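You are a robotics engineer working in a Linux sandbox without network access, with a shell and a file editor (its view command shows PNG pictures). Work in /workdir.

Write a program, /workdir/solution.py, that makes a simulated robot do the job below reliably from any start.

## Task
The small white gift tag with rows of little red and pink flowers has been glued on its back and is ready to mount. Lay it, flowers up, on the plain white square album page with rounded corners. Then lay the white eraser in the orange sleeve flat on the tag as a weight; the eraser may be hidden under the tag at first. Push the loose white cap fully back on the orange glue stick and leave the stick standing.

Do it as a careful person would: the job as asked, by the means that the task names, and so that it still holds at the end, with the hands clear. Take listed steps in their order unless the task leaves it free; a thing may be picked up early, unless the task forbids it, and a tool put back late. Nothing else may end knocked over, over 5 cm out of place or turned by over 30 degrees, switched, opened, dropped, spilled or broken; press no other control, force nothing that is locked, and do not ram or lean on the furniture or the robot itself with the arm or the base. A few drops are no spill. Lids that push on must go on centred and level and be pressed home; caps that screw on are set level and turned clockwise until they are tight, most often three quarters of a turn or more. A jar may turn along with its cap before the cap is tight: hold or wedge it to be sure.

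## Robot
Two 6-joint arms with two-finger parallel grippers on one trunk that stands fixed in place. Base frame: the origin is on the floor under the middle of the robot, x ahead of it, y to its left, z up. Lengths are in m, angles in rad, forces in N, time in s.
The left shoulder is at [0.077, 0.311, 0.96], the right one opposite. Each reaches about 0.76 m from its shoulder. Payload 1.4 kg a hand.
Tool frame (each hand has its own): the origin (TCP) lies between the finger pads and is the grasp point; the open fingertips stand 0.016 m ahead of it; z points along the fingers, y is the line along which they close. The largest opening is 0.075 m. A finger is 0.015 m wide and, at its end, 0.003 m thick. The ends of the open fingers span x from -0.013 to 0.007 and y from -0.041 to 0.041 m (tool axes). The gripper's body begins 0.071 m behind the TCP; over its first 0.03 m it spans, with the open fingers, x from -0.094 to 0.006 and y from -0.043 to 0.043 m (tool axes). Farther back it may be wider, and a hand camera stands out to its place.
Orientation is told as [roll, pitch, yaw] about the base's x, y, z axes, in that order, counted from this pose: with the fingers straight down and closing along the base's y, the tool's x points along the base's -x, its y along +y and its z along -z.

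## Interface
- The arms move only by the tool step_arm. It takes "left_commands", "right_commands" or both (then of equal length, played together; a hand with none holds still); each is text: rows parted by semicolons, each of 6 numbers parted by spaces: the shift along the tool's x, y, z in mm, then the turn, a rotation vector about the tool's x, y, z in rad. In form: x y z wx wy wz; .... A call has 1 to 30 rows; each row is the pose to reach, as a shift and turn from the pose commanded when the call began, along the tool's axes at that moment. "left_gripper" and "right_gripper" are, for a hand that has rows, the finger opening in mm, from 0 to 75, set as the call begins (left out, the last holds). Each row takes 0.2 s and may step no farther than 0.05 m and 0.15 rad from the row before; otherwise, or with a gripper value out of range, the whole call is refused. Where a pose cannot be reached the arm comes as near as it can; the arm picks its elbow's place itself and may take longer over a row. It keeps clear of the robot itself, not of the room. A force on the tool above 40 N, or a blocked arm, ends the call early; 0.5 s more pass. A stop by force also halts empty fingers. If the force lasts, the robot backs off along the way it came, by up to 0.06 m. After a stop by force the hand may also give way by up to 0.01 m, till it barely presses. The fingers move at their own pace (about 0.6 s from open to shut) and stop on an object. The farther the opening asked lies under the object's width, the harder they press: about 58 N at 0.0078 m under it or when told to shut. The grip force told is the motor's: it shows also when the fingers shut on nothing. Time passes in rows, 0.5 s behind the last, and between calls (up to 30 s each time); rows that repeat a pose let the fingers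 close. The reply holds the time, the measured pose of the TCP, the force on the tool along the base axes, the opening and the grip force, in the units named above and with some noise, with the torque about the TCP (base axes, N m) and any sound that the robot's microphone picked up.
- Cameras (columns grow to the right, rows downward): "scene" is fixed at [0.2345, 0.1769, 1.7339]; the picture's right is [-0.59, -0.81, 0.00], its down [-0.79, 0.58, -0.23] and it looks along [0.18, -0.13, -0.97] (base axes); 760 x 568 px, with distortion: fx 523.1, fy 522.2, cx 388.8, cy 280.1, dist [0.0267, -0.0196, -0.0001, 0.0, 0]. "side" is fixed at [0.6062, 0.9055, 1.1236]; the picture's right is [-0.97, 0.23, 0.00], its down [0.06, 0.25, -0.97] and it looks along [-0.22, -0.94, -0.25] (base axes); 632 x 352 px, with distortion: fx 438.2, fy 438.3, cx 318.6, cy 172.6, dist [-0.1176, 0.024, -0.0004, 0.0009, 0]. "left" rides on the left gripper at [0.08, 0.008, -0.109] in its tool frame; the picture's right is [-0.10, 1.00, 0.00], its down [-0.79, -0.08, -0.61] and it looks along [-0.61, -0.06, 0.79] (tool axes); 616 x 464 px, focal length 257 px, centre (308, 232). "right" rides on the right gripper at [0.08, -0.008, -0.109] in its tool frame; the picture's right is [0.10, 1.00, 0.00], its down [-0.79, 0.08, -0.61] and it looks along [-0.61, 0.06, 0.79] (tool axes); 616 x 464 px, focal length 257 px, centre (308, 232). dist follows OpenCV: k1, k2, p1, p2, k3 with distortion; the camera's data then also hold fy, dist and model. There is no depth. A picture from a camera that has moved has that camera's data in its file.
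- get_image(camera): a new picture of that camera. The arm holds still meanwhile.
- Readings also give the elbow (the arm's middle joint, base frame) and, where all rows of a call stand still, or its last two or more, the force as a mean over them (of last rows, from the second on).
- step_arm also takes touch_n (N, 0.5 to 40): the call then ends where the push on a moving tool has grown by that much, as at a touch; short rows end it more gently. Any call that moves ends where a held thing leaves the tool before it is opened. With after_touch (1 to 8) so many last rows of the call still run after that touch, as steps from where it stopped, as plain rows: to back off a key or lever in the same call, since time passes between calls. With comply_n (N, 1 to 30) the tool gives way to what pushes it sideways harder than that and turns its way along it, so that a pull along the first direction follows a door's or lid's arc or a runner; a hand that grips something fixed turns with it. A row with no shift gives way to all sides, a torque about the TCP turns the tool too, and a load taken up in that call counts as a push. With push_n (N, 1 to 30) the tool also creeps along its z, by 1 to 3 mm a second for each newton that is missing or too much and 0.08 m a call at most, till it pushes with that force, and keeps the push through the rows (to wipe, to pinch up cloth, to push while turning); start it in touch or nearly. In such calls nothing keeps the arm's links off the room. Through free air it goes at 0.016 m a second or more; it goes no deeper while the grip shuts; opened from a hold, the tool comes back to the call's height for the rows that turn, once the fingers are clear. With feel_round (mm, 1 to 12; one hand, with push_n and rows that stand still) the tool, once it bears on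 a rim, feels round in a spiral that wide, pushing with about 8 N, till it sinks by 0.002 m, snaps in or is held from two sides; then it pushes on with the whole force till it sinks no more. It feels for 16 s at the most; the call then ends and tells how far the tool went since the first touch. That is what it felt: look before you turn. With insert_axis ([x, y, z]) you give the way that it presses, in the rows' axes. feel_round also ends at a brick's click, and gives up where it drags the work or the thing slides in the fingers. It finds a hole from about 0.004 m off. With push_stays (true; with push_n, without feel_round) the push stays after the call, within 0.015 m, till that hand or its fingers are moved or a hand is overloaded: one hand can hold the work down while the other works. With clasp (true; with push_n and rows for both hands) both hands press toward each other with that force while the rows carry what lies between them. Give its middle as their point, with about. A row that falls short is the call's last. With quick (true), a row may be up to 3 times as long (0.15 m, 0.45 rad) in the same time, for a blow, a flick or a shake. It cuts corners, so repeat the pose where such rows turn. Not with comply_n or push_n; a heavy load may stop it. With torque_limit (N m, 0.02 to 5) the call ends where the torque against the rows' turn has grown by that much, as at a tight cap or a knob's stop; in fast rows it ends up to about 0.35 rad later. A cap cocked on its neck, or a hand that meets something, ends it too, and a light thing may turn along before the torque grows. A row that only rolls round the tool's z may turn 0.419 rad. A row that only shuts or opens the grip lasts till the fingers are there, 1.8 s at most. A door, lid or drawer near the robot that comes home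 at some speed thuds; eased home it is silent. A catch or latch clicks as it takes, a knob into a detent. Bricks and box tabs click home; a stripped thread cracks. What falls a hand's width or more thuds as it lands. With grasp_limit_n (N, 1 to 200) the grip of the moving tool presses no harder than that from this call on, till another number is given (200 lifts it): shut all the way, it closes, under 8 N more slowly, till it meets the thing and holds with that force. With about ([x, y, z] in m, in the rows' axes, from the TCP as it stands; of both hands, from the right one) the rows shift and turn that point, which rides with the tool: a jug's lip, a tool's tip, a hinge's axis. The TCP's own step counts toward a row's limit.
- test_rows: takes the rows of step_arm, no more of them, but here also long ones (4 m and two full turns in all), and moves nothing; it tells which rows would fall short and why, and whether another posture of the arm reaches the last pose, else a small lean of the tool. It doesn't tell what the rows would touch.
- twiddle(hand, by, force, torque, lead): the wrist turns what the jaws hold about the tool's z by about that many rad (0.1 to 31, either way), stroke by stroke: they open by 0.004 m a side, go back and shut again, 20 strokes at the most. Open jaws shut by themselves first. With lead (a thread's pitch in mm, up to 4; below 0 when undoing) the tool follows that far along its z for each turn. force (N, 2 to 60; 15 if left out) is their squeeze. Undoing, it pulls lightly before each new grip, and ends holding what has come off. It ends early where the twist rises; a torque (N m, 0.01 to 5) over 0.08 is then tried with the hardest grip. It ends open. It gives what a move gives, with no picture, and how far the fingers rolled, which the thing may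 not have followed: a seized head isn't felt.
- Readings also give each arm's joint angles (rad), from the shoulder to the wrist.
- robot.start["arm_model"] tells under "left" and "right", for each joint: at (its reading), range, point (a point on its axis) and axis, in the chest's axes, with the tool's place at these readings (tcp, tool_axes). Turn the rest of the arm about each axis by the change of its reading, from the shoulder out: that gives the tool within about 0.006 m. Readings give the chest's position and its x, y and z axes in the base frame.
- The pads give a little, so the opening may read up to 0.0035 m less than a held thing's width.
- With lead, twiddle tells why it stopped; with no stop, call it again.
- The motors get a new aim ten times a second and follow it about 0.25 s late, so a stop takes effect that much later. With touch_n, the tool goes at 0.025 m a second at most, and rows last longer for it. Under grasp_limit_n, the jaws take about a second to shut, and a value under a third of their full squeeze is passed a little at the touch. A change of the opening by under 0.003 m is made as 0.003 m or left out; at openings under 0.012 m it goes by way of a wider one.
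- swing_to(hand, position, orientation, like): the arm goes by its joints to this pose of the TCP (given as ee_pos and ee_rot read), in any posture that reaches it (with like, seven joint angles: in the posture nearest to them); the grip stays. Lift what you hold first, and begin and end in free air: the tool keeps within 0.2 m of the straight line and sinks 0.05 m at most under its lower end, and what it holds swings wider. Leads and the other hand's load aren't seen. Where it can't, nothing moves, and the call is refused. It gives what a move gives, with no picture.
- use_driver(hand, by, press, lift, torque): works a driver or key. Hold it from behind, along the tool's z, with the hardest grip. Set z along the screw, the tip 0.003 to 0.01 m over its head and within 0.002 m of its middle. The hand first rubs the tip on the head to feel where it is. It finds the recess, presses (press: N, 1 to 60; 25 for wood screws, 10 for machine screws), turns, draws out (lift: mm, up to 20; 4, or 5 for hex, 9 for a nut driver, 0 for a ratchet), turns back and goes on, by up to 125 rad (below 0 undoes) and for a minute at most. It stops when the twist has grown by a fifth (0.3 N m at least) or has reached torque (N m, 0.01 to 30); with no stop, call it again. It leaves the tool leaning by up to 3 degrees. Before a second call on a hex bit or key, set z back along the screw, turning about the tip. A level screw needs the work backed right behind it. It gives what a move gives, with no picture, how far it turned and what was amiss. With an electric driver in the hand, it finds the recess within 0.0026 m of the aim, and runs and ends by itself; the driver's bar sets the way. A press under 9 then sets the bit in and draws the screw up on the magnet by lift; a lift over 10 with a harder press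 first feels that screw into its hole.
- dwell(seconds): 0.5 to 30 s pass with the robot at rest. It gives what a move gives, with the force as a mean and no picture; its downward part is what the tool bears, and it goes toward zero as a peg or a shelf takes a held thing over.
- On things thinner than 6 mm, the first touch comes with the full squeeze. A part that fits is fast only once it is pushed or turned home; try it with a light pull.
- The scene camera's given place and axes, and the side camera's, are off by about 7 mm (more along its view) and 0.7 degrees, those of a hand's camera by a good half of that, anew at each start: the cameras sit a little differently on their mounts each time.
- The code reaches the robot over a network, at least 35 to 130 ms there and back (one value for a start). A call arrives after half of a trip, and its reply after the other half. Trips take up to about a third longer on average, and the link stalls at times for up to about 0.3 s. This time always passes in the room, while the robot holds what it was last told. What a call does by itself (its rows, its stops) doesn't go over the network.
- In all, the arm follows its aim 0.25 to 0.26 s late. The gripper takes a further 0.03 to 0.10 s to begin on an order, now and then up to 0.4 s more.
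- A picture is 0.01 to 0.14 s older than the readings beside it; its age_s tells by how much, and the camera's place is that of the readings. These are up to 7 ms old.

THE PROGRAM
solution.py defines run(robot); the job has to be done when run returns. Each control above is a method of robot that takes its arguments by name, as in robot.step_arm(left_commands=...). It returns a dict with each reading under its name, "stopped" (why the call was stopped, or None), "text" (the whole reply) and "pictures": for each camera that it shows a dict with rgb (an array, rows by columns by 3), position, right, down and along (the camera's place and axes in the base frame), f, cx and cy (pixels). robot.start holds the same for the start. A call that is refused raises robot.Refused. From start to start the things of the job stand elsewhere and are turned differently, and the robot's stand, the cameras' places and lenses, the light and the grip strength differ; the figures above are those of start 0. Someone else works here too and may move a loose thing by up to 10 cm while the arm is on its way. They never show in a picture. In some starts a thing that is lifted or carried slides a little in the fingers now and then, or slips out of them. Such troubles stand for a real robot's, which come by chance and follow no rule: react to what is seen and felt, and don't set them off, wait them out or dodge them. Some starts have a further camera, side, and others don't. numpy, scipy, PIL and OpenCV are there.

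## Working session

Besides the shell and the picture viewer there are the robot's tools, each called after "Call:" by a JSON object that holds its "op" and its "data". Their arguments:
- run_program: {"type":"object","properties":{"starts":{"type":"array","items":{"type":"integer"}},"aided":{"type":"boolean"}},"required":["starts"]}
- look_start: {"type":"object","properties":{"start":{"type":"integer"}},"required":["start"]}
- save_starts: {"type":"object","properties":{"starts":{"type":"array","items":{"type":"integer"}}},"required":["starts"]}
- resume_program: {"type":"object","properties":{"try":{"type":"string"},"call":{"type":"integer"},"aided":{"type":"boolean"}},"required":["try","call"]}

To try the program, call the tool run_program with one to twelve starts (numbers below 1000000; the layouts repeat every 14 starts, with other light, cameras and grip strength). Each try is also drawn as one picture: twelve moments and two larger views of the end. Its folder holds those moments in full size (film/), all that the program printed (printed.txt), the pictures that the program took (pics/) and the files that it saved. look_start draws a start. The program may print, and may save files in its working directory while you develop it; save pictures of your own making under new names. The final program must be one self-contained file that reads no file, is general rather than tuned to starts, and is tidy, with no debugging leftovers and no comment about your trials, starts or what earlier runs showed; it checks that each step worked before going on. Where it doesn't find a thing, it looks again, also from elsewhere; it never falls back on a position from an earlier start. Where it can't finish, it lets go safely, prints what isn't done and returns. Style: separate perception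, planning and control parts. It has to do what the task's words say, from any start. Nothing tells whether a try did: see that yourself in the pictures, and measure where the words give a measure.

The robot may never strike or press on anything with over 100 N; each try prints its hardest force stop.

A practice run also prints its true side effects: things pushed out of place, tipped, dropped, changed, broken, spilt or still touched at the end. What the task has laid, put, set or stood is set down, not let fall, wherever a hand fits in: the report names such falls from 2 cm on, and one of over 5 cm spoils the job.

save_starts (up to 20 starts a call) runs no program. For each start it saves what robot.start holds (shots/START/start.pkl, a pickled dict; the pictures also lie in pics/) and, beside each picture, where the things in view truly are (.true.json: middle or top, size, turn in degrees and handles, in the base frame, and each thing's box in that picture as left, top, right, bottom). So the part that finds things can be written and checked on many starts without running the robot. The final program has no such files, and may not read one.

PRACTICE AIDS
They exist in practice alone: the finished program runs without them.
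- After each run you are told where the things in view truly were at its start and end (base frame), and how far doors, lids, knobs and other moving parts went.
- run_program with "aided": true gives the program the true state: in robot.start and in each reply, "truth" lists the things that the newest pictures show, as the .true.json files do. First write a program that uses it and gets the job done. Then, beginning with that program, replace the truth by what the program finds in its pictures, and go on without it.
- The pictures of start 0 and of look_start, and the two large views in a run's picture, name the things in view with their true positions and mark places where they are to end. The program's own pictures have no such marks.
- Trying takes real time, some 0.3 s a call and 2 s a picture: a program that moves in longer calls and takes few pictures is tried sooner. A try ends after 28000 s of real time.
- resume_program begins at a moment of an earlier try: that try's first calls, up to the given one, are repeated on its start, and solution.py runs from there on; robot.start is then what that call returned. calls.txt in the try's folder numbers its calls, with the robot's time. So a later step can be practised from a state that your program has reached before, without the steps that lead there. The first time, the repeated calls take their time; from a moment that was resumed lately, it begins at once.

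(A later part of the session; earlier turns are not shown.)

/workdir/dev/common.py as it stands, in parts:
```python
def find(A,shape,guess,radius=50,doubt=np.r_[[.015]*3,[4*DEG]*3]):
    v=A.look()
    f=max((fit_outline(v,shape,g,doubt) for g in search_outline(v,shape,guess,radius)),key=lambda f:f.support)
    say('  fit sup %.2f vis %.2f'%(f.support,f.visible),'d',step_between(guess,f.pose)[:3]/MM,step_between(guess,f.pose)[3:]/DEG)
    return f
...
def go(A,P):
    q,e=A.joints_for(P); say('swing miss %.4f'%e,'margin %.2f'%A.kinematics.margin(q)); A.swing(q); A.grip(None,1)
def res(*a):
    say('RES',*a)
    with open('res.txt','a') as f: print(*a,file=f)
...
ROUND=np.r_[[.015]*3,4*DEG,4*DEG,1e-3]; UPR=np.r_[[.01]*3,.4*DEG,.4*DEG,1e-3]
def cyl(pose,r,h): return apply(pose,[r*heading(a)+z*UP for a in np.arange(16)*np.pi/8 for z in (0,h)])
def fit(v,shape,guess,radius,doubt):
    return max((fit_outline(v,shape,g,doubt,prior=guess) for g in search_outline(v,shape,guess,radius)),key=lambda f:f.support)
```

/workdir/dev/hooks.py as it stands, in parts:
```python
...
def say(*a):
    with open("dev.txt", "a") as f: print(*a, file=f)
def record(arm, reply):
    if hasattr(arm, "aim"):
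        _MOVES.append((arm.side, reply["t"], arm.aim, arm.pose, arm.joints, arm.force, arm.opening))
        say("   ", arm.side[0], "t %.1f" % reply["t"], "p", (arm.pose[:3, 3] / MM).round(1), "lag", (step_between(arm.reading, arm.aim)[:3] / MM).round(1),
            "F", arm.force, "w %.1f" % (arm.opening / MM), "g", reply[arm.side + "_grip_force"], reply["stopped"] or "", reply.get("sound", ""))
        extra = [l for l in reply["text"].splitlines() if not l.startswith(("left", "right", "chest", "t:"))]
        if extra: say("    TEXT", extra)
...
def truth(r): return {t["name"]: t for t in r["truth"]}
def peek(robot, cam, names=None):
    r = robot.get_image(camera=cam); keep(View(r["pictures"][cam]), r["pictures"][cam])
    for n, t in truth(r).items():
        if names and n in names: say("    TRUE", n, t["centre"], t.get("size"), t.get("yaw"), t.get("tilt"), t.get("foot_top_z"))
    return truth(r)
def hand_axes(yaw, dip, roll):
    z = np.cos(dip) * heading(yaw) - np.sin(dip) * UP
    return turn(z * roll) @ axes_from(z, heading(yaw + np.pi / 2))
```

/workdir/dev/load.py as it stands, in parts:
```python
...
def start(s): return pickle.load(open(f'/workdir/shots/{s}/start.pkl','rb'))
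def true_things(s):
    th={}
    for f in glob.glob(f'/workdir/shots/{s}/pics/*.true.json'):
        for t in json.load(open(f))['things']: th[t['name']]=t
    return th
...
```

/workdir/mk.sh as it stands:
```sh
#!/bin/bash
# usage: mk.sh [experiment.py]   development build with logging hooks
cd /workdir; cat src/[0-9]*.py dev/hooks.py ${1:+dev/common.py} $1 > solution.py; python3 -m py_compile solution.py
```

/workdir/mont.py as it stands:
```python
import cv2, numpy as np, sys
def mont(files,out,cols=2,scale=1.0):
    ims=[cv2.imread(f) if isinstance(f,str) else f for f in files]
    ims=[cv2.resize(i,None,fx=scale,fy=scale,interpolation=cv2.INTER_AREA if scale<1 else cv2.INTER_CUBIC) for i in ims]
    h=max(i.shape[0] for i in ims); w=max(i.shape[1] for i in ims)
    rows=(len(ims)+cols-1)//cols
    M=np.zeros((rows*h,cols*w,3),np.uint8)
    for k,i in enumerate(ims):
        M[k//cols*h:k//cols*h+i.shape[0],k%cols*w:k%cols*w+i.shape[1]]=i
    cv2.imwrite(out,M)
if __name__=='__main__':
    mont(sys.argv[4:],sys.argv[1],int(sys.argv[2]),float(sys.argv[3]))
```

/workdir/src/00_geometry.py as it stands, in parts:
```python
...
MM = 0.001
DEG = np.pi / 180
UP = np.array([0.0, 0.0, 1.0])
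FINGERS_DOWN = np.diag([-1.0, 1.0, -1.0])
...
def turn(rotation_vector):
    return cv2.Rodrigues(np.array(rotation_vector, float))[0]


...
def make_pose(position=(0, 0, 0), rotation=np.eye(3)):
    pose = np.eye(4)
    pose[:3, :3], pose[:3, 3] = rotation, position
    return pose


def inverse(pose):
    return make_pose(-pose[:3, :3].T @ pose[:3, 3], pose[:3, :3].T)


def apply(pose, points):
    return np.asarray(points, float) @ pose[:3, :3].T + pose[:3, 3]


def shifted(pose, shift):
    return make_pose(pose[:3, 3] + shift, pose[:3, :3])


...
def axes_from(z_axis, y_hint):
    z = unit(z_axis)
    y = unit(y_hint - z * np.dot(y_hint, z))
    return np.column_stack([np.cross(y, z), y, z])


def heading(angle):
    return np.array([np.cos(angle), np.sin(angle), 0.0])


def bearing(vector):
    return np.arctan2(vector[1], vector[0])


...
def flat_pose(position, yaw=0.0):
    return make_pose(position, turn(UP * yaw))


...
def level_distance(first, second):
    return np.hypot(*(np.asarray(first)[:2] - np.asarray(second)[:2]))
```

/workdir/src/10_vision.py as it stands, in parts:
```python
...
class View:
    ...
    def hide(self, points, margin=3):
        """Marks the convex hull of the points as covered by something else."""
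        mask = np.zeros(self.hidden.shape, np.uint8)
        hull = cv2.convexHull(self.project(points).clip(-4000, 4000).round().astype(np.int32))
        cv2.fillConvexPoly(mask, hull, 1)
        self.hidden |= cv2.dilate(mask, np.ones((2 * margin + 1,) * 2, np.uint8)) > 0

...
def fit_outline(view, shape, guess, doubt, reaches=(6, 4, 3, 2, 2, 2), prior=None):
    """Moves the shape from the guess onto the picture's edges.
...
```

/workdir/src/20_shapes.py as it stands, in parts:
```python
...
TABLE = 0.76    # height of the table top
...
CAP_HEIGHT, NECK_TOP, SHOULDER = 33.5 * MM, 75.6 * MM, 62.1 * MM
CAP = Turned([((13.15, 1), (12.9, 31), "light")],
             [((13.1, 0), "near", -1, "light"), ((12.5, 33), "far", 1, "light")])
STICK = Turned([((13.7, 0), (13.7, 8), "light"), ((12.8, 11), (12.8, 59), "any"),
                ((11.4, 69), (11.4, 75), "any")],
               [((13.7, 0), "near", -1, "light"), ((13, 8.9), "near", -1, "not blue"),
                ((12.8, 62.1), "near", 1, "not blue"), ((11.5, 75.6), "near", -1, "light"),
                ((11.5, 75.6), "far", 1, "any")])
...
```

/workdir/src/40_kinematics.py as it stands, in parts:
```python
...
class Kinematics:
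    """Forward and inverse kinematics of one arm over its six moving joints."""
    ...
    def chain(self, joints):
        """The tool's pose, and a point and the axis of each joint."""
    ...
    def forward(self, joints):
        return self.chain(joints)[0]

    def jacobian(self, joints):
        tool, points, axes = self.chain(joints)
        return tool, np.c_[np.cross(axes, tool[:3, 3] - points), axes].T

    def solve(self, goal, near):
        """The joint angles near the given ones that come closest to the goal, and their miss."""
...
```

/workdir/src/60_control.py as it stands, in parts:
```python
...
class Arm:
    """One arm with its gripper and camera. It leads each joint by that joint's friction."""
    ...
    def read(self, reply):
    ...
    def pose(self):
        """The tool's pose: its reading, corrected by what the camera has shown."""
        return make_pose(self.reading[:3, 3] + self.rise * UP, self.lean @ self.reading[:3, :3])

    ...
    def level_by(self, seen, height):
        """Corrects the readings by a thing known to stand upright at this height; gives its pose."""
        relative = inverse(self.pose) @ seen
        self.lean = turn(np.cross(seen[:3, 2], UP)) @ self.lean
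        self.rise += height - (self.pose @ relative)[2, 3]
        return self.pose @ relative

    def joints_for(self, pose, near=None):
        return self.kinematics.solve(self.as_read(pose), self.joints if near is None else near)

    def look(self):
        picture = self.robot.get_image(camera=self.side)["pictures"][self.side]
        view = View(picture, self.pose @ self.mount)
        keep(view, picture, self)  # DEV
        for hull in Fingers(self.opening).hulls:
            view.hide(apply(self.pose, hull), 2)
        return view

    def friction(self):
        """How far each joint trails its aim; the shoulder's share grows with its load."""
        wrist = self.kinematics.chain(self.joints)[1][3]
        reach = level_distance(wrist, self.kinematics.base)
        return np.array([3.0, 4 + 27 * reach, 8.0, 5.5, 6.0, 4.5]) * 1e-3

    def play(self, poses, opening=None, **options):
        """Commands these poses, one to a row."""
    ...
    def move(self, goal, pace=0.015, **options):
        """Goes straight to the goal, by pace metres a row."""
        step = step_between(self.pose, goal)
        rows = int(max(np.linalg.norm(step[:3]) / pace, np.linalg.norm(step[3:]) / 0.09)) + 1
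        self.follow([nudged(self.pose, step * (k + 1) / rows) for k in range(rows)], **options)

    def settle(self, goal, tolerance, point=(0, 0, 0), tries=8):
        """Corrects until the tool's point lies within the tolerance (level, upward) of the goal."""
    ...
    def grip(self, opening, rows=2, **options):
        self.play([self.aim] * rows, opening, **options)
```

View /workdir/v/a.png

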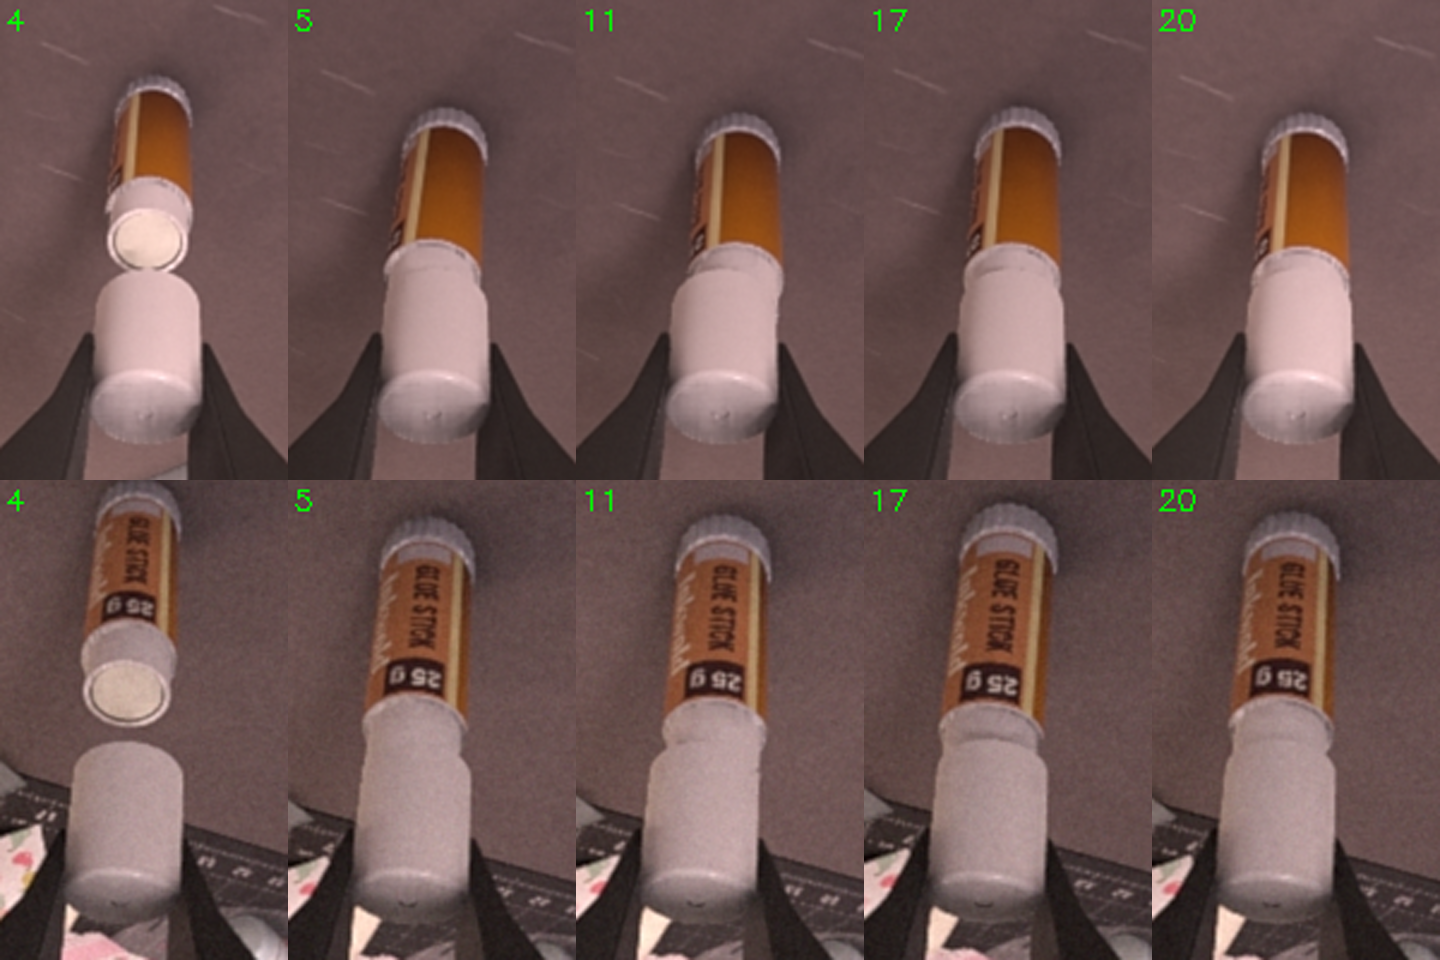

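```bash
cd /workdir; python3 - <<'E'
import re
s=open('dev/hooks.py').read()
s=s.replace('''        say("   ", arm.side[0]''','''        arm.torque = np.array(reply[arm.side + "_wrist_torque"]); arm.lead = arm.kinematics.solve(arm.aim, arm.joints)[0] - arm.joints
        say("   ", arm.side[0]''').replace('''"F", arm.force,''','''"lead", (arm.lead * 1e3).round(0), "F", arm.force,''')
open('dev/hooks.py','w').write(s)
E
cat > dev/e15.py <<'E'
def run(robot):
    R=Arm(robot,'right'); K=R.kinematics
    KP=np.array([80,80,80,10,10,10.])
    for pos,dip in (((.42,-.42),75),((.58,-.42),60)):
        p=np.array([*pos,TABLE]); b=bearing(p-K.base); Rr=hand_axes(b,dip*DEG,0)
        R.grip(0,1); go(R,make_pose(p+.06*UP,Rr)); R.move(make_pose(p+.012*UP,Rr),pace=.004,hold=1)
        q0=R.joints.copy(); p0=R.pose.copy(); J=K.jacobian(q0)[1]; A=turn(-b*UP)
        for F in (3,6,10,15,20,25,30):
            lead=J.T@np.array([0,0,-F,0,0,0])/KP
            a=K.solve(R.aim,R.joints)[0]
            R.play([K.forward(a+(q0+lead-a)*k/3) for k in (1,2,3,3,3)])
            tau=K.jacobian(R.joints)[1].T@np.r_[R.force,R.torque]
            res(F,'d',(A@(R.pose[:3,3]-p0[:3,3])/MM).round(1),'F',(A@R.force).round(1),'lead',(R.lead*1e3).round(0),'K',(-tau/R.lead).round(0),R.stopped)
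            if R.stopped: break
        R.move(make_pose(p+.06*UP,Rr))
E
./mk.sh dev/e15.py
```

```text
(no output)
```

Call:
{"op": "run_program", "data": {"starts": [0], "aided": true}}

```text
start 0: the program ran to its end; ended at 39 s after 23 calls; force stops 0; side effects: none; picture: runs/021_start0/film.png
truly, at the start (base frame, m): floral tag middle [0.549, 0.26, 0.772], turned -90.0 degrees; album page middle [0.501, -0.004, 0.76], turned -84.0 degrees; eraser middle [0.55, 0.26, 0.766], turned -90.0 degrees; glue stick middle [0.564, -0.086, 0.803], turned 30.0 degrees; glue stick cap middle [0.49, -0.15, 0.777], turned -90.0 degrees; glue core middle [0.564, -0.086, 0.823], slid to -0.0 (shut 0.0, open 0.012); glue stick knob middle [0.564, -0.086, 0.764], turned to -0.0 degrees (shut 0.0, open 720.0)
truly, at the end (base frame, m): floral tag middle [0.549, 0.26, 0.772], turned -90.0 degrees; album page middle [0.501, -0.004, 0.76], turned -84.0 degrees; eraser middle [0.55, 0.26, 0.766], turned -90.0 degrees; glue stick middle [0.564, -0.086, 0.803], turned 30.0 degrees; rubber stamp middle [0.75, -0.46, 0.792], turned -80.0 degrees; title card middle [0.75, -0.58, 0.76], turned -94.0 degrees; glue stick cap middle [0.49, -0.15, 0.777], turned -90.0 degrees; glue core middle [0.564, -0.086, 0.823], slid to -0.0 (shut 0.0, open 0.012); glue stick knob middle [0.564, -0.086, 0.764], turned to -0.0 degrees (shut 0.0, open 720.0); ruler middle [0.866, -0.221, 0.762], turned -33.0 degrees; offcut card middle [0.829, -0.171, 0.76], turned 19.0 degrees; pear card middle [0.825, -0.118, 0.776], turned 23.0 degrees; ink pad middle [0.96, -0.59, 0.768], turned -90.0 degrees; pliers handle middle [0.916, -0.191, 0.774], turned to -0.0 degrees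 (shut 0.0, open 8.0); luggage tag middle [0.919, -0.171, 0.763], turned -179.0 degrees; punch pliers middle [0.913, -0.147, 0.775], turned 22.0 degrees
truly, parts that move: glue core slides from 0 (shut) to 12 (open) mm: -0 at the start, -0 to -0 on the way, -0 at the end; glue stick knob turns from 0 (shut) to 720 (open) degrees: -0 at the start, -0 to -0 on the way, -0 at the end; pliers handle turns from 0 (shut) to 8 (open) degrees: -0 at the start, -0 to -0 on the way, -0 at the end
```

```bash
cd /workdir; cat runs/021*/res.txt
```

```text
3 d [-0.1 -0.3  0.2] F [-1.3 -1.1  3.4] lead [ 1. 14.  8.  5.  0.  1.] K [ 628.   69.   27.  -45. -974.   56.] None
6 d [-0.3 -0.3 -0.1] F [-2.  -0.3  6.1] lead [-0. 26. 17.  9. -2. -0.] K [-3433.    69.    29.   -39.     7.   711.] None
10 d [-0.8 -0.7 -0.6] F [-1.5  0.   8.2] lead [ 1. 43. 27. 17. -2.  1.] K [ -2.  62.  42. -12. -20. -21.] None
15 d [-1.3 -0.9 -1.3] F [ 1.1 -0.6 14.8] lead [ 1. 65. 37. 30. -2. -1.] K [170.  84.  96.  17.  45.  -8.] None
20 d [-1.9 -0.7 -1.8] F [ 1.   0.  18.8] lead [ 1. 88. 47. 42. -2. -1.] K [-50.  78.  93.  14. -24. -31.] None
25 d [-4.4 -0.8 -3.3] F [ 1.4 -0.8 23.1] lead [  2. 105.  64.  40.   0.   0.] K [ 141.   81.   84.   18. -515.   33.] None
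30 d [-5.5 -0.6 -5.1] F [ 0.9 -1.3 27.6] lead [  1. 124.  74.  53.  -2.  -1.] K [694.  80.  82.  12.  28. -63.] None
3 d [-0.4 -0.6  0.1] F [-1.7 -0.9  3. ] lead [ 1. 21.  9. 25.  0.  0.] K [  418.    62.    44.    -3. -2341.   505.] None
6 d [-0.7 -0.2 -0.4] F [-1.2  0.2  4.6] lead [-1. 37. 24. 43. -2.  1.] K [281.  56.  39.   1. -34.  -6.] None
10 d [-1.5 -0.3 -1.5] F [-2.8 -0.7  9.7] lead [-0. 60. 42. 71. -3. -0.] K [-1203.    75.    48.     2.    31.   -64.] None
15 d [-2.7 -0.8 -2.7] F [ 4.7 -0.2 14.8] lead [  1.  92.  56. 112.  -1.   1.] K [ 99.  91. 108.  20.  44.   7.] None
20 d [-4.8 -0.7 -4.5] F [ 0.8 -0.  18.6] lead [  1. 125.  68. 154.  -2.   1.] K [10. 77. 87. 11. 12. 13.] None
25 d [ 2.5 -1.1  0.3] F [2.1 0.5 0.9] lead [  1. 158.  96. 211.  -4.   1.] K [-338.    6.   11.    3.  -26.  -21.] stopped in row 5 (right hand): the arm was blocked (hand on something outside); the commanded pose is now the measured one
```

```bash
cd /workdir; cat > dev/t10.py <<'E'
from load import *
def hand_axes(yaw, dip, roll):
    z = np.cos(dip) * heading(yaw) - np.sin(dip) * UP
    return turn(z * roll) @ axes_from(z, heading(yaw + np.pi / 2))
for s in range(14):
    st=start(s); T=true_things(s); K=Kinematics(st,'right')
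    if 'glue stick' not in T or 'glue stick cap' not in T: print(s,'missing',list(T)); continue
    p=np.array([*T['glue stick']['centre'][:2],TABLE]); c=np.array([*T['glue stick cap']['centre'][:2],TABLE])
    out=[]
    for dip in (85,80,75,70,65,60):
        r=[]
        for z in (.09,.14):
            q,e=K.solve(make_pose(p+z*UP,hand_axes(bearing(p-K.base),dip*DEG,0)),K.rest)
            r.append('%.2f/%.2f'%(q[2],q[3]) if e<1e-4 else '   --    ')
        out.append('%d: '%dip+' '.join(r))
    A=turn(-bearing(p-K.base)*UP)
    print(s,'r %.3f'%level_distance(p,K.base),'cap',(A@(c-p))[:2].round(2),' | '.join(out[1:5]))
E
python3 dev/t10.py
```

```text
0 r 0.548 cap [-0.09 -0.03] 80:    --        --     | 75:    --        --     | 70: 0.67/1.02    --     | 65: 0.96/0.79 0.77/0.99
1 r 0.422 cap [-0.02  0.09] 80: 1.45/0.86 1.32/1.03 | 75: 1.58/0.72 1.46/0.89 | 70: 1.70/0.58 1.59/0.76 | 65: 1.82/0.44 1.71/0.62
2 r 0.554 cap [-0.15  0.05] 80:    --        --     | 75:    --        --     | 70: 0.55/1.08    --     | 65: 0.90/0.82 0.68/1.03
3 r 0.515 cap [-0.11  0.01] 80: 0.41/1.34    --     | 75: 0.83/1.04 0.56/1.27 | 70: 1.07/0.84 0.89/1.03 | 65: 1.25/0.66 1.11/0.83
4 r 0.394 cap [-0.02  0.12] 80: 1.62/0.79 1.49/0.97 | 75: 1.74/0.66 1.62/0.84 | 70: 1.85/0.53 1.73/0.71 | 65: 1.96/0.39 1.85/0.58
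5 r 0.541 cap [-0.15  0.03] 80:    --        --     | 75:    --        --     | 70: 0.78/0.97 0.46/1.23 | 65: 1.03/0.76 0.85/0.95
6 r 0.568 cap [-0.16  0.03] 80:    --        --     | 75:    --        --     | 70:    --        --     | 65: 0.70/0.91    --    
7 r 0.457 cap [-0.09  0.14] 80: 1.19/0.96 1.04/1.15 | 75: 1.35/0.81 1.22/0.98 | 70: 1.50/0.65 1.37/0.83 | 65: 1.63/0.50 1.52/0.68
8 r 0.407 cap [0.03 0.05] 80: 1.54/0.82 1.41/1.00 | 75: 1.67/0.68 1.54/0.86 | 70: 1.79/0.55 1.67/0.73 | 65: 1.90/0.41 1.79/0.60
9 r 0.423 cap [-0.06  0.  ] 80: 1.44/0.86 1.31/1.04 | 75: 1.58/0.72 1.45/0.89 | 70: 1.70/0.58 1.58/0.76 | 65: 1.82/0.44 1.71/0.62
10 r 0.433 cap [-0.05  0.06] 80: 1.37/0.89 1.23/1.06 | 75: 1.51/0.74 1.38/0.92 | 70: 1.64/0.60 1.52/0.78 | 65: 1.77/0.46 1.65/0.64
11 r 0.567 cap [-0.18  0.05] 80:    --        --     | 75:    --        --     | 70:    --        --     | 65: 0.72/0.90 0.26/1.23
12 r 0.508 cap [-0.07 -0.04] 80: 0.61/1.24    --     | 75: 0.92/1.00 0.70/1.21 | 70: 1.13/0.81 0.97/0.99 | 65: 1.31/0.64 1.17/0.81
13 r 0.558 cap [-0.17  0.04] 80:    --        --     | 75:    --        --     | 70: 0.43/1.14    --     | 65: 0.85/0.84 0.60/1.06
```

```bash
cd /workdir; cat > dev/e16.py <<'E'
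KP=np.array([80,80,80,10,10,10.])
def drive(A,qs,**o): A.play([A.kinematics.forward(q) for q in qs],**o)
def aimq(A): return A.kinematics.solve(A.aim,A.joints)[0]
def jac_at(A,point):
    tool,pts,axes=A.kinematics.chain(A.joints); p=apply(tool,point)
    return np.c_[np.cross(axes,p-pts),axes].T
def take_cap(robot):
    T=truth(robot.start); foot=lambda n:flat_pose([*T[n]['centre'][:2],TABLE])
    cap,stick=foot('glue stick cap'),foot('glue stick')
    R=Arm(robot,'right'); L=Arm(robot,'left'); K=R.kinematics
    b=bearing(stick[:3,3]-K.base); bc=bearing(cap[:3,3]-K.base)
    for dip in range(78,40,-2):
        q,e=R.joints_for(make_pose(stick[:3,3]+.14*UP,hand_axes(b,dip*DEG,0)))
        if e<1e-4 and q[2]>.75: break
    res('dip',dip)
    go(L,make_pose([.3,.45,1.0],FINGERS_DOWN))
    go(R,make_pose(stick[:3,3]+.125*UP,hand_axes(b,dip*DEG,0)))
    stick=R.level_by(find(R,STICK,stick,50,ROUND).pose,TABLE)
    Rc=hand_axes(bc,dip*DEG,0)
    R.move(make_pose(cap[:3,3]+.13*UP,Rc)); R.move(make_pose(cap[:3,3]+.065*UP,Rc),hold=1,opening=.05)
    cap=find(R,CAP,cap,40,UPR).pose
    R.settle(make_pose(cap[:3,3]+.030*UP,Rc),(1*MM,2*MM)); cap=find(R,CAP,cap,10,UPR).pose
    R.grip(0,6,grasp_limit_n=30); held=inverse(R.pose)@find(R,CAP,cap,10,UPR).pose
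    R.move(shifted(R.pose,.11*UP),hold=1)
    return R,L,stick,held,b,bc
def run(robot):
    R,L,stick,held,b,bc=take_cap(robot); K=R.kinematics; N=['glue stick cap','glue stick']
    def over(z): return flat_pose(apply(stick,NECK_TOP*UP)+z*MM*UP,b-bc)@inverse(held)
    A=turn(-b*UP); neck=lambda:apply(stick,NECK_TOP*UP); off=lambda:(A@((R.pose@held)[:3,3]-neck())/MM).round(1)
    R.move(over(32),pace=.008,hold=1)
    v=R.look(); c=fit_outline(v,CAP,R.pose@held,np.r_[[.001]*3,1*DEG,1*DEG,1e-3],(3,2,2)); v.hide(cyl(c.pose,.0135,CAP_HEIGHT),2)
    s=fit(v,STICK,stick,15,np.r_[[.01]*3,1*DEG,1*DEG,1e-3]); res('high',(A@(s.position-stick[:3,3])/MM).round(1),'tilt',(A@s.up/DEG)[:2].round(1),'slip',(A@(c.position-(R.pose@held)[:3,3])/MM).round(1),'sup %.2f %.2f'%(s.support,c.support))
    held=inverse(R.pose)@c.pose; stick=s.pose
    R.move(over(8),pace=.005)
    rest=np.array([2,0,2.5,0,0,0])*1e-3; back=np.array([14,0,25,0,0,0])*1e-3; M=back>0
    def plan(aimat):
        J=jac_at(R,held[:3,3])[:3,:3]
        return np.r_[np.linalg.solve(J,neck()+A.T@aimat-(R.pose@held)[:3,3]),0,0,0],J
    def miss(aimat):
        d,J=plan(aimat); m=-J[:,[0,2]]@d[[0,2]]; m=m-J[:,1]*m[2]/J[2,1]
        return (A@m/MM)[:2]
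    def low():
        nonlocal stick
        v=R.look(); v.hide(cyl(R.pose@held,.0135,CAP_HEIGHT),2)
        s=fit_outline(v,STICK,stick,np.r_[.002,.002,.0001,.3*DEG,.3*DEG,1e-3],(4,3,2,2))
        d=A@(apply(s.pose,NECK_TOP*UP)-neck())/MM; stick=shifted(s.pose,(stick[2,3]-s.pose[2,3])*UP)
        return d.round(1),s.support
    def align(aimat):
        nonlocal rest
        log=[]
        for k in range(8):
            d,J=plan(aimat); goal=R.joints+d*M
            a=goal+rest
            if d[1]*abs(J[2,1])<.005: a[1]+=d[1]-.008/abs(J[2,1])-R.friction()[1]
            drive(R,[a-back,a-back,a-back*.6,a-back*.3,a,a])
            rest=M*(aimq(R)-R.joints); low(); m=miss(aimat); log.append(m.round(1).tolist())
            if np.abs(m).max()<.3: break
        say('align',log); return len(log),m
    def lower(depth):
        d,J=plan(np.zeros(3)); a=aimq(R); a[1]=R.joints[1]+R.friction()[1]*.8; a[3]=R.joints[3]+.002
        n=int((off()[2]+depth)/2)+1; step=np.zeros(6); step[1]=(off()[2]+depth)*MM/abs(J[2,1])
        q0=R.joints.copy(); drive(R,[a+step*min(k+1,n)/n for k in range(n+1)]); return q0
    def back_up(q0):
        a=R.joints.copy(); a[1]-=R.friction()[1]*.8; e=a.copy(); e[1]+=q0[1]-R.joints[1]
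        drive(R,[a+(e-a)*k/3 for k in (1,2,3,3)])
    for dx,dy in ((0,3),(0,0),(0,.7),(0,-1.4),(1,0),(-1,0),(2,0),(-2,0),(0,0)):
        n,m=align(np.array([dx,dy,0])*MM); q0=lower(3.5); o=off()
        keepstick=stick; d,sup=low(); stick=keepstick
        res((dx,dy),'n',n,'miss',m.round(1),'-> off',o,'dq',((R.joints-q0)*1e3).round(0),'lead',(R.lead*1e3).round(0)[1:4],'neck moved',d,'%.2f'%sup)
        if (dx,dy)==(0,3): stick=shifted(stick,(o[2]+.2)*MM*UP)
        if dx==dy==0 and 'once' in dir(): break
        once=dx==dy==0 or None
        back_up(q0)
    # press
    R.move(over(-9),pace=.002,hold=1); res('in',off(),R.force)
    for F in (4,8,12,16,20,24):
        J=jac_at(R,held[:3,3]); lead=J.T@np.array([0,0,-F,0,0,0])/KP+R.friction()*[0,.8,.3,0,0,0]
        a=aimq(R); q0=R.joints.copy()
        drive(R,[a+(q0+lead-a)*k/3 for k in (1,2,3,3)])
        v=R.look(); v.hide(cyl(R.pose@held,.0135,CAP_HEIGHT),2)
        s=fit_outline(v,STICK,stick,np.r_[.003,.003,.003,2*DEG,2*DEG,1e-3],(6,4,3,2,2))
        t=peek(robot,'scene',N); c=t.get('glue stick cap'); st=t.get('glue stick')
        res('press',F,off(),'F',(A@R.force).round(1),'gap',(A@((R.pose@held)[:3,3]-apply(s.pose,NECK_TOP*UP))/MM).round(1),'true',c and (c['centre'][2],c['tilt']),st and st['tilt'],R.stopped)
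        if R.stopped: break
    a=aimq(R); q0=R.joints.copy(); drive(R,[a+(q0-a)*k/4 for k in (1,2,3,4,4)])
    R.grip(.05,4); R.move(shifted(R.pose,.04*UP),hold=1); R.look(); t=peek(robot,'scene',N); res(t.get('glue stick cap'))
E
sed -i "s/        if dx==dy==0 and 'once' in dir(): break/        if dx==dy==0 and seen0: break/; s/        once=dx==dy==0 or None/        seen0|=dx==dy==0/; s/^    for dx,dy in ((0,3),(0,0),(0,.7)/    seen0=False\n&/" dev/e16.py; ./mk.sh dev/e16.py
```

```text
(no output)
```

Call:
{"op": "run_program", "data": {"starts": [1,3], "aided": true}}

```text
start 1: the program ran to its end; ended at 191 s after 192 calls; force stops 0; side effects: glue stick/cap tipped; glue stick/cap on the floor; picture: runs/022_start1/film.png
truly, at the start (base frame, m): floral tag middle [0.499, 0.26, 0.772], turned -90.0 degrees; album page middle [0.464, -0.014, 0.76], turned -2.0 degrees; eraser middle [0.5, 0.26, 0.766], turned -90.0 degrees; glue stick middle [0.477, -0.237, 0.803], turned -41.0 degrees; glue stick cap middle [0.44, -0.15, 0.777], turned -90.0 degrees; glue core middle [0.477, -0.237, 0.823], slid to -0.0 (shut 0.0, open 0.012); glue stick knob middle [0.477, -0.237, 0.764], turned to -0.0 degrees (shut 0.0, open 720.0)
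truly, at the end (base frame, m): floral tag middle [0.499, 0.26, 0.772], turned -90.0 degrees; album page middle [0.464, -0.014, 0.76], turned -2.0 degrees; eraser middle [0.5, 0.26, 0.766], turned -90.0 degrees; glue stick middle [0.477, -0.237, 0.803], turned -42.0 degrees; glue core middle [0.477, -0.237, 0.823], slid to 0.0 (shut 0.0, open 0.012); glue stick knob middle [0.477, -0.237, 0.764], turned to 0.4 degrees (shut 0.0, open 720.0); rubber stamp middle [0.7, -0.46, 0.792], turned -80.0 degrees; offcut card middle [0.779, -0.171, 0.76], turned 19.0 degrees; pear card middle [0.775, -0.118, 0.776], turned 23.0 degrees; ruler middle [0.816, -0.221, 0.762], turned -33.0 degrees; bone folder middle [0.786, -0.061, 0.765], turned -174.0 degrees; punch pliers middle [0.863, -0.147, 0.775], turned 22.0 degrees; pliers handle middle [0.866, -0.191, 0.774], turned to -0.0 degrees (shut 0.0, open 8.0); luggage tag middle [0.869, -0.171, 0.763], turned -179.0 degrees; title card middle [0.7, -0.58, 0.76], turned -94.0 degrees; luggage tag middle [0.875, -0.127, 0.763], turned 178.0 degrees
truly, parts that move: glue core slides from 0 (shut) to 12 (open) mm: -0 at the start, -0 to -0 on the way, 0 at the end; glue stick knob turns from 0 (shut) to 720 (open) degrees: -0 at the start, -0 to 0.5 on the way, 0.4 at the end; pliers handle turns from 0 (shut) to 8 (open) degrees: -0 at the start, -0 to -0 on the way, -0 at the end

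start 3: the program ran to its end; ended at 164 s after 169 calls; force stops 0; side effects: none; picture: runs/022_start3/film.png
truly, at the start (base frame, m): floral tag middle [0.499, 0.26, 0.772], turned -90.0 degrees; album page middle [0.531, 0.076, 0.76], turned 136.0 degrees; eraser middle [0.5, 0.26, 0.766], turned -90.0 degrees; glue stick middle [0.544, -0.124, 0.803], turned -104.0 degrees; glue stick cap middle [0.44, -0.15, 0.777], turned -90.0 degrees; glue core middle [0.544, -0.124, 0.823], slid to -0.0 (shut 0.0, open 0.012); glue stick knob middle [0.544, -0.124, 0.764], turned to -0.0 degrees (shut 0.0, open 720.0)
truly, at the end (base frame, m): floral tag middle [0.499, 0.26, 0.772], turned -90.0 degrees; album page middle [0.531, 0.076, 0.76], turned 136.0 degrees; eraser middle [0.5, 0.26, 0.766], turned -90.0 degrees; glue stick middle [0.543, -0.124, 0.803], turned -105.0 degrees; glue stick cap middle [0.543, -0.124, 0.841], turned -91.0 degrees; glue stick knob middle [0.543, -0.124, 0.764], turned to -0.0 degrees (shut 0.0, open 720.0); pear card middle [0.775, -0.118, 0.776], turned 23.0 degrees; offcut card middle [0.779, -0.171, 0.76], turned 19.0 degrees; bone folder middle [0.786, -0.061, 0.765], turned -174.0 degrees; ruler middle [0.816, -0.221, 0.762], turned -33.0 degrees; punch pliers middle [0.863, -0.147, 0.775], turned 22.0 degrees; pliers handle middle [0.866, -0.191, 0.774], turned to -0.0 degrees (shut 0.0, open 8.0); glue bottle middle [0.801, 0.114, 0.782], turned 146.0 degrees; luggage tag middle [0.869, -0.171, 0.763], turned -179.0 degrees; luggage tag middle [0.875, -0.127, 0.763], turned 178.0 degrees; luggage tag middle [0.886, -0.134, 0.764], turned 159.0 degrees
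truly, parts that move: glue core slides from 0 (shut) to 12 (open) mm: -0 at the start, -0 to -0 on the way, 0 at the end; glue stick knob turns from 0 (shut) to 720 (open) degrees: -0 at the start, -0 to -0 on the way, -0 at the end; pliers handle turns from 0 (shut) to 8 (open) degrees: -0 at the start, -0 to -0 on the way, -0 at the end
```

```bash
cd /workdir; cat runs/022*/res.txt; grep -h "align\|TEXT" runs/022*/dev.txt
```

```text
dip 78
high [-0.1 -2.   0.5] tilt [-0.1  0.2] slip [-0.3 -0.1  0.2] sup 0.85 0.86
(0, 3) n 8 miss [-0.3  0.5] -> off [-1.3  3.1 -0.6] dq [-0. 17.  5. -2.  1. -2.] lead [22. -2.  4.] neck moved [ 0.1 -0.9 -0. ] 0.82
(0, 0) n 8 miss [-2.8  0.6] -> off [-3.6  0.9 -0.2] dq [ 1. 18. -2.  4.  0.  1.] lead [19.  3. -2.] neck moved [ 0.2 -0.7  0. ] 0.82
(0, 0.7) n 4 miss [ 0.1 -0.2] -> off [-1.5  2.2 -0.5] dq [ 4. 24.  4.  1. -1. -2.] lead [22.  0.  1.] neck moved [-0.1 -0.9 -0. ] 0.82
(0, -1.4) n 8 miss [ 0.8 -0.7] -> off [-0.3 -0.4 -0.5] dq [ 4. 16.  3. -0. -0.  3.] lead [22. -5.  2.] neck moved [0.1 0.3 0. ] 0.87
(1, 0) n 6 miss [ 0.  -0.1] -> off [-0.8  1.  -0.6] dq [ 3. 16.  4.  2.  1.  1.] lead [22.  3. -0.] neck moved [-0.4 -0.5  0. ] 0.88
(-1, 0) n 8 miss [-2.8 -1.5] -> off [-4.2 -0.7 -0.4] dq [ 2. 19.  1. -0.  0. -0.] lead [20. -3.  2.] neck moved [-0.5 -0.1  0. ] 0.92
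(2, 0) n 8 miss [ 0.4 -0.2] -> off [-0.5  1.3 -0.5] dq [ 5. 16.  8.  2.  3.  4.] lead [25. -1.  0.] neck moved [-1.  -0.8 -0. ] 0.90
(-2, 0) n 4 miss [-0.3  0.2] -> off [-4.4  2.1 -0.8] dq [ 5. 22.  7. -1.  1.  2.] lead [23. -3.  3.] neck moved [-0.3 -0.6  0. ] 0.88
(0, 0) n 8 miss [-1.9  0.4] -> off [-5.4  0.2 -2.1] dq [-1. 36.  8.  2. -0.  1.] lead [20. -4. -0.] neck moved [-0.1 -1.4  0. ] 0.90
in [-0.7 -1.6 -2.4] [-2.7 -0.6  4.9]
press 4 [-3.1 -1.5 -2.7] F [-4.1  0.7  5.7] gap [-14.4  -0.6  11.7] true (0.853, 0) 2 None
press 8 [-4.  -1.7 -3.2] F [-2.1  0.4  9. ] gap [-15.3  -0.8  13.3] true (0.852, 0) 1 None
press 12 [-3.3 -2.  -4. ] F [-0.  -0.2 12.1] gap [-14.4  -0.8  12.2] true (0.852, 0) 2 None
press 16 [-1.9 -2.9 -4.6] F [-3.8 -0.6 16.8] gap [-13.   -0.2  10.4] true (0.852, 0) 3 None
press 20 [-1.4 -3.3 -5.1] F [-2.8  0.4 20.9] gap [-12.8  -0.4  10.3] true (0.852, 0) 4 None
press 24 [-3.6 -2.6 -6.4] F [-2.7  0.5 25. ] gap [-11.8  -0.3   8.7] true (0.852, 1) 4 None
None
dip 72
high [ 0.3  0.  -0.4] tilt [-0.  -0.1] slip [-0.2 -0.1  0. ] sup 0.93 0.87
(0, 3) n 8 miss [1.  0.6] -> off [1.9 4.1 0.8] dq [  2.  26. -11.   6.   3.   0.] lead [16.  2. -4.] neck moved [-0.5  0.3 -0. ] 0.92
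(0, 0) n 2 miss [-0.1 -0.3] -> off [-0.  -0.1 -0.2] dq [ 0. 16.  2. -2.  0.  0.] lead [21.  2.  4.] neck moved [ 0.6  0.3 -0. ] 0.98
(0, 0.7) n 3 miss [-0.3  0.1] -> off [-1.1  2.2 -0.3] dq [ 3. 21.  5. -2.  1.  3.] lead [23. -6.  4.] neck moved [-0.2 -0.6 -0.1] 0.96
(0, -1.4) n 8 miss [ 0.4 -1.4] -> off [-0.9 -2.6 -0.3] dq [-0. 15. 10. -4. -2. -0.] lead [ 26. -11.   6.] neck moved [-0.4 -0.4 -0.1] 0.97
(1, 0) n 8 miss [-0.8  0.9] -> off [ 0.5  1.  -0.1] dq [ 1. 10. -1.  0.  2.  1.] lead [19. -1.  2.] neck moved [-0.7 -0.5 -0.1] 0.95
(-1, 0) n 3 miss [-0.  -0.2] -> off [-0.2 -0.1 -0.3] dq [ 1. 17.  3. -7.  3. -1.] lead [21. -9.  9.] neck moved [-1.1  0.  -0.1] 0.94
(2, 0) n 3 miss [0.3 0.3] -> off [4.2 1.6 0.6] dq [  3.  17. -10.   2.   1.   1.] lead [15. -1.  0.] neck moved [ 0.1 -0.  -0.1] 0.91
(-2, 0) n 8 miss [-0.7  0.4] -> off [-0.8  0.4  0.1] dq [-0. 12. -8.  0. -1. -3.] lead [15. -5.  2.] neck moved [-0.5 -0.3 -0.1] 0.94
(0, 0) n 8 miss [ 1.3 -0.1] -> off [0.4 0.8 0. ] dq [ 3. 18. -3.  6.  3.  0.] lead [19.  8. -4.] neck moved [-0.2  0.1 -0.1] 0.91
in [ 1.3 -0.7 -0.3] [-6.6 -1.9  2.1]
press 4 [-1.1 -1.4 -1.2] F [-4.3 -0.6  4. ] gap [-13.5   2.2  16.2] true (0.852, 0) 1 None
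press 8 [-1.8 -2.3 -2.1] F [ 7.9 -0.9 10.9] gap [-10.6   1.   13.2] true (0.852, 0) 2 None
press 12 [ -3.3  -1.2 -14.2] F [-6.9  0.1  8.9] gap [-14.1   0.9   0.1] true (0.841, 0) 0 None
press 16 [ -3.2  -0.6 -15.9] F [ 1.9  0.9 18.4] gap [-14.1   1.1  -0.3] true (0.841, 0) 0 None
press 20 [ -4.2  -0.3 -16.8] F [-3.5 -0.2 21.4] gap [-13.9   1.   -0.5] true (0.841, 0) 0 None
press 24 [ -6.5  -0.4 -19.3] F [-1.6 -0.5 25.7] gap [-10.7   1.8 -13.8] true (0.841, 0) 0 None
{'name': 'glue stick cap', 'centre': [0.543, -0.124, 0.841], 'size': [0.026, 0.026, 0.034], 'yaw': -91.0, 'tilt': 0, 'foot_top_z': [0.824, 0.858]}
align [[1.1, -3.0], [-1.8, 0.8], [3.6, -0.9], [0.3, -0.5], [2.4, 0.4], [3.7, 0.0], [-3.3, 0.5], [-0.3, 0.5]]
align [[0.0, -0.7], [0.7, -0.9], [0.7, 1.1], [-0.5, 0.5], [0.9, -0.9], [-0.2, 1.0], [-0.7, -0.2], [-2.8, 0.6]]
align [[-0.4, -0.2], [2.0, -0.4], [-0.9, -0.7], [0.1, -0.2]]
align [[-0.9, 0.3], [0.8, 0.1], [1.4, -0.4], [-0.1, -0.5], [0.1, 0.3], [-0.5, -0.3], [0.7, -1.1], [0.8, -0.7]]
align [[0.8, 1.3], [2.5, 0.5], [-0.6, 0.3], [1.3, 0.5], [5.0, -0.8], [0.0, -0.1]]
align [[-0.7, 0.6], [1.1, -0.2], [-0.4, -0.4], [-2.3, 0.4], [-1.0, -0.1], [0.8, -1.5], [0.0, 1.6], [-2.8, -1.5]]
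align [[1.8, -0.7], [-1.8, 1.9], [2.0, -0.7], [1.3, -0.0], [-1.2, -0.1], [1.6, 0.6], [2.4, 0.3], [0.4, -0.2]]
align [[-0.3, 1.4], [-0.0, -0.6], [-0.3, -1.2], [-0.3, 0.2]]
align [[-0.7, 1.6], [-0.6, -1.3], [1.1, -0.3], [-1.2, 1.1], [-1.0, -0.3], [0.7, -0.9], [-0.2, 0.4], [-1.9, 0.4]]
    TEXT ['heard: thud, thud']
align [[-1.3, -3.3], [1.2, -1.1], [2.2, -1.2], [-0.1, 1.7], [1.5, 0.6], [0.3, -1.3], [-2.8, 0.7], [1.0, 0.6]]
align [[3.5, 1.6], [-0.1, -0.3]]
align [[-1.2, -1.5], [0.6, -1.3], [-0.3, 0.1]]
align [[1.3, 2.6], [0.8, 0.5], [-0.5, -1.6], [3.0, -1.4], [3.0, 1.2], [0.4, 1.8], [0.5, 0.9], [0.4, -1.4]]
align [[0.0, -1.2], [2.4, 0.4], [-0.3, 0.6], [2.9, 0.9], [-1.6, 0.7], [1.8, -1.5], [2.5, 1.0], [-0.8, 0.9]]
align [[0.8, -0.6], [0.3, -0.6], [-0.0, -0.2]]
align [[3.7, -0.2], [-2.6, -0.5], [0.3, 0.3]]
align [[3.9, 1.0], [-0.7, 0.2], [2.0, -0.6], [1.5, -0.0], [-0.6, 0.1], [-1.0, 0.5], [3.5, 0.6], [-0.7, 0.4]]
align [[3.6, -0.7], [0.1, -0.3], [0.3, -0.3], [2.3, -0.2], [2.6, -0.1], [-1.3, -0.3], [0.6, -0.0], [1.3, -0.1]]
    TEXT ['heard: snap']
```

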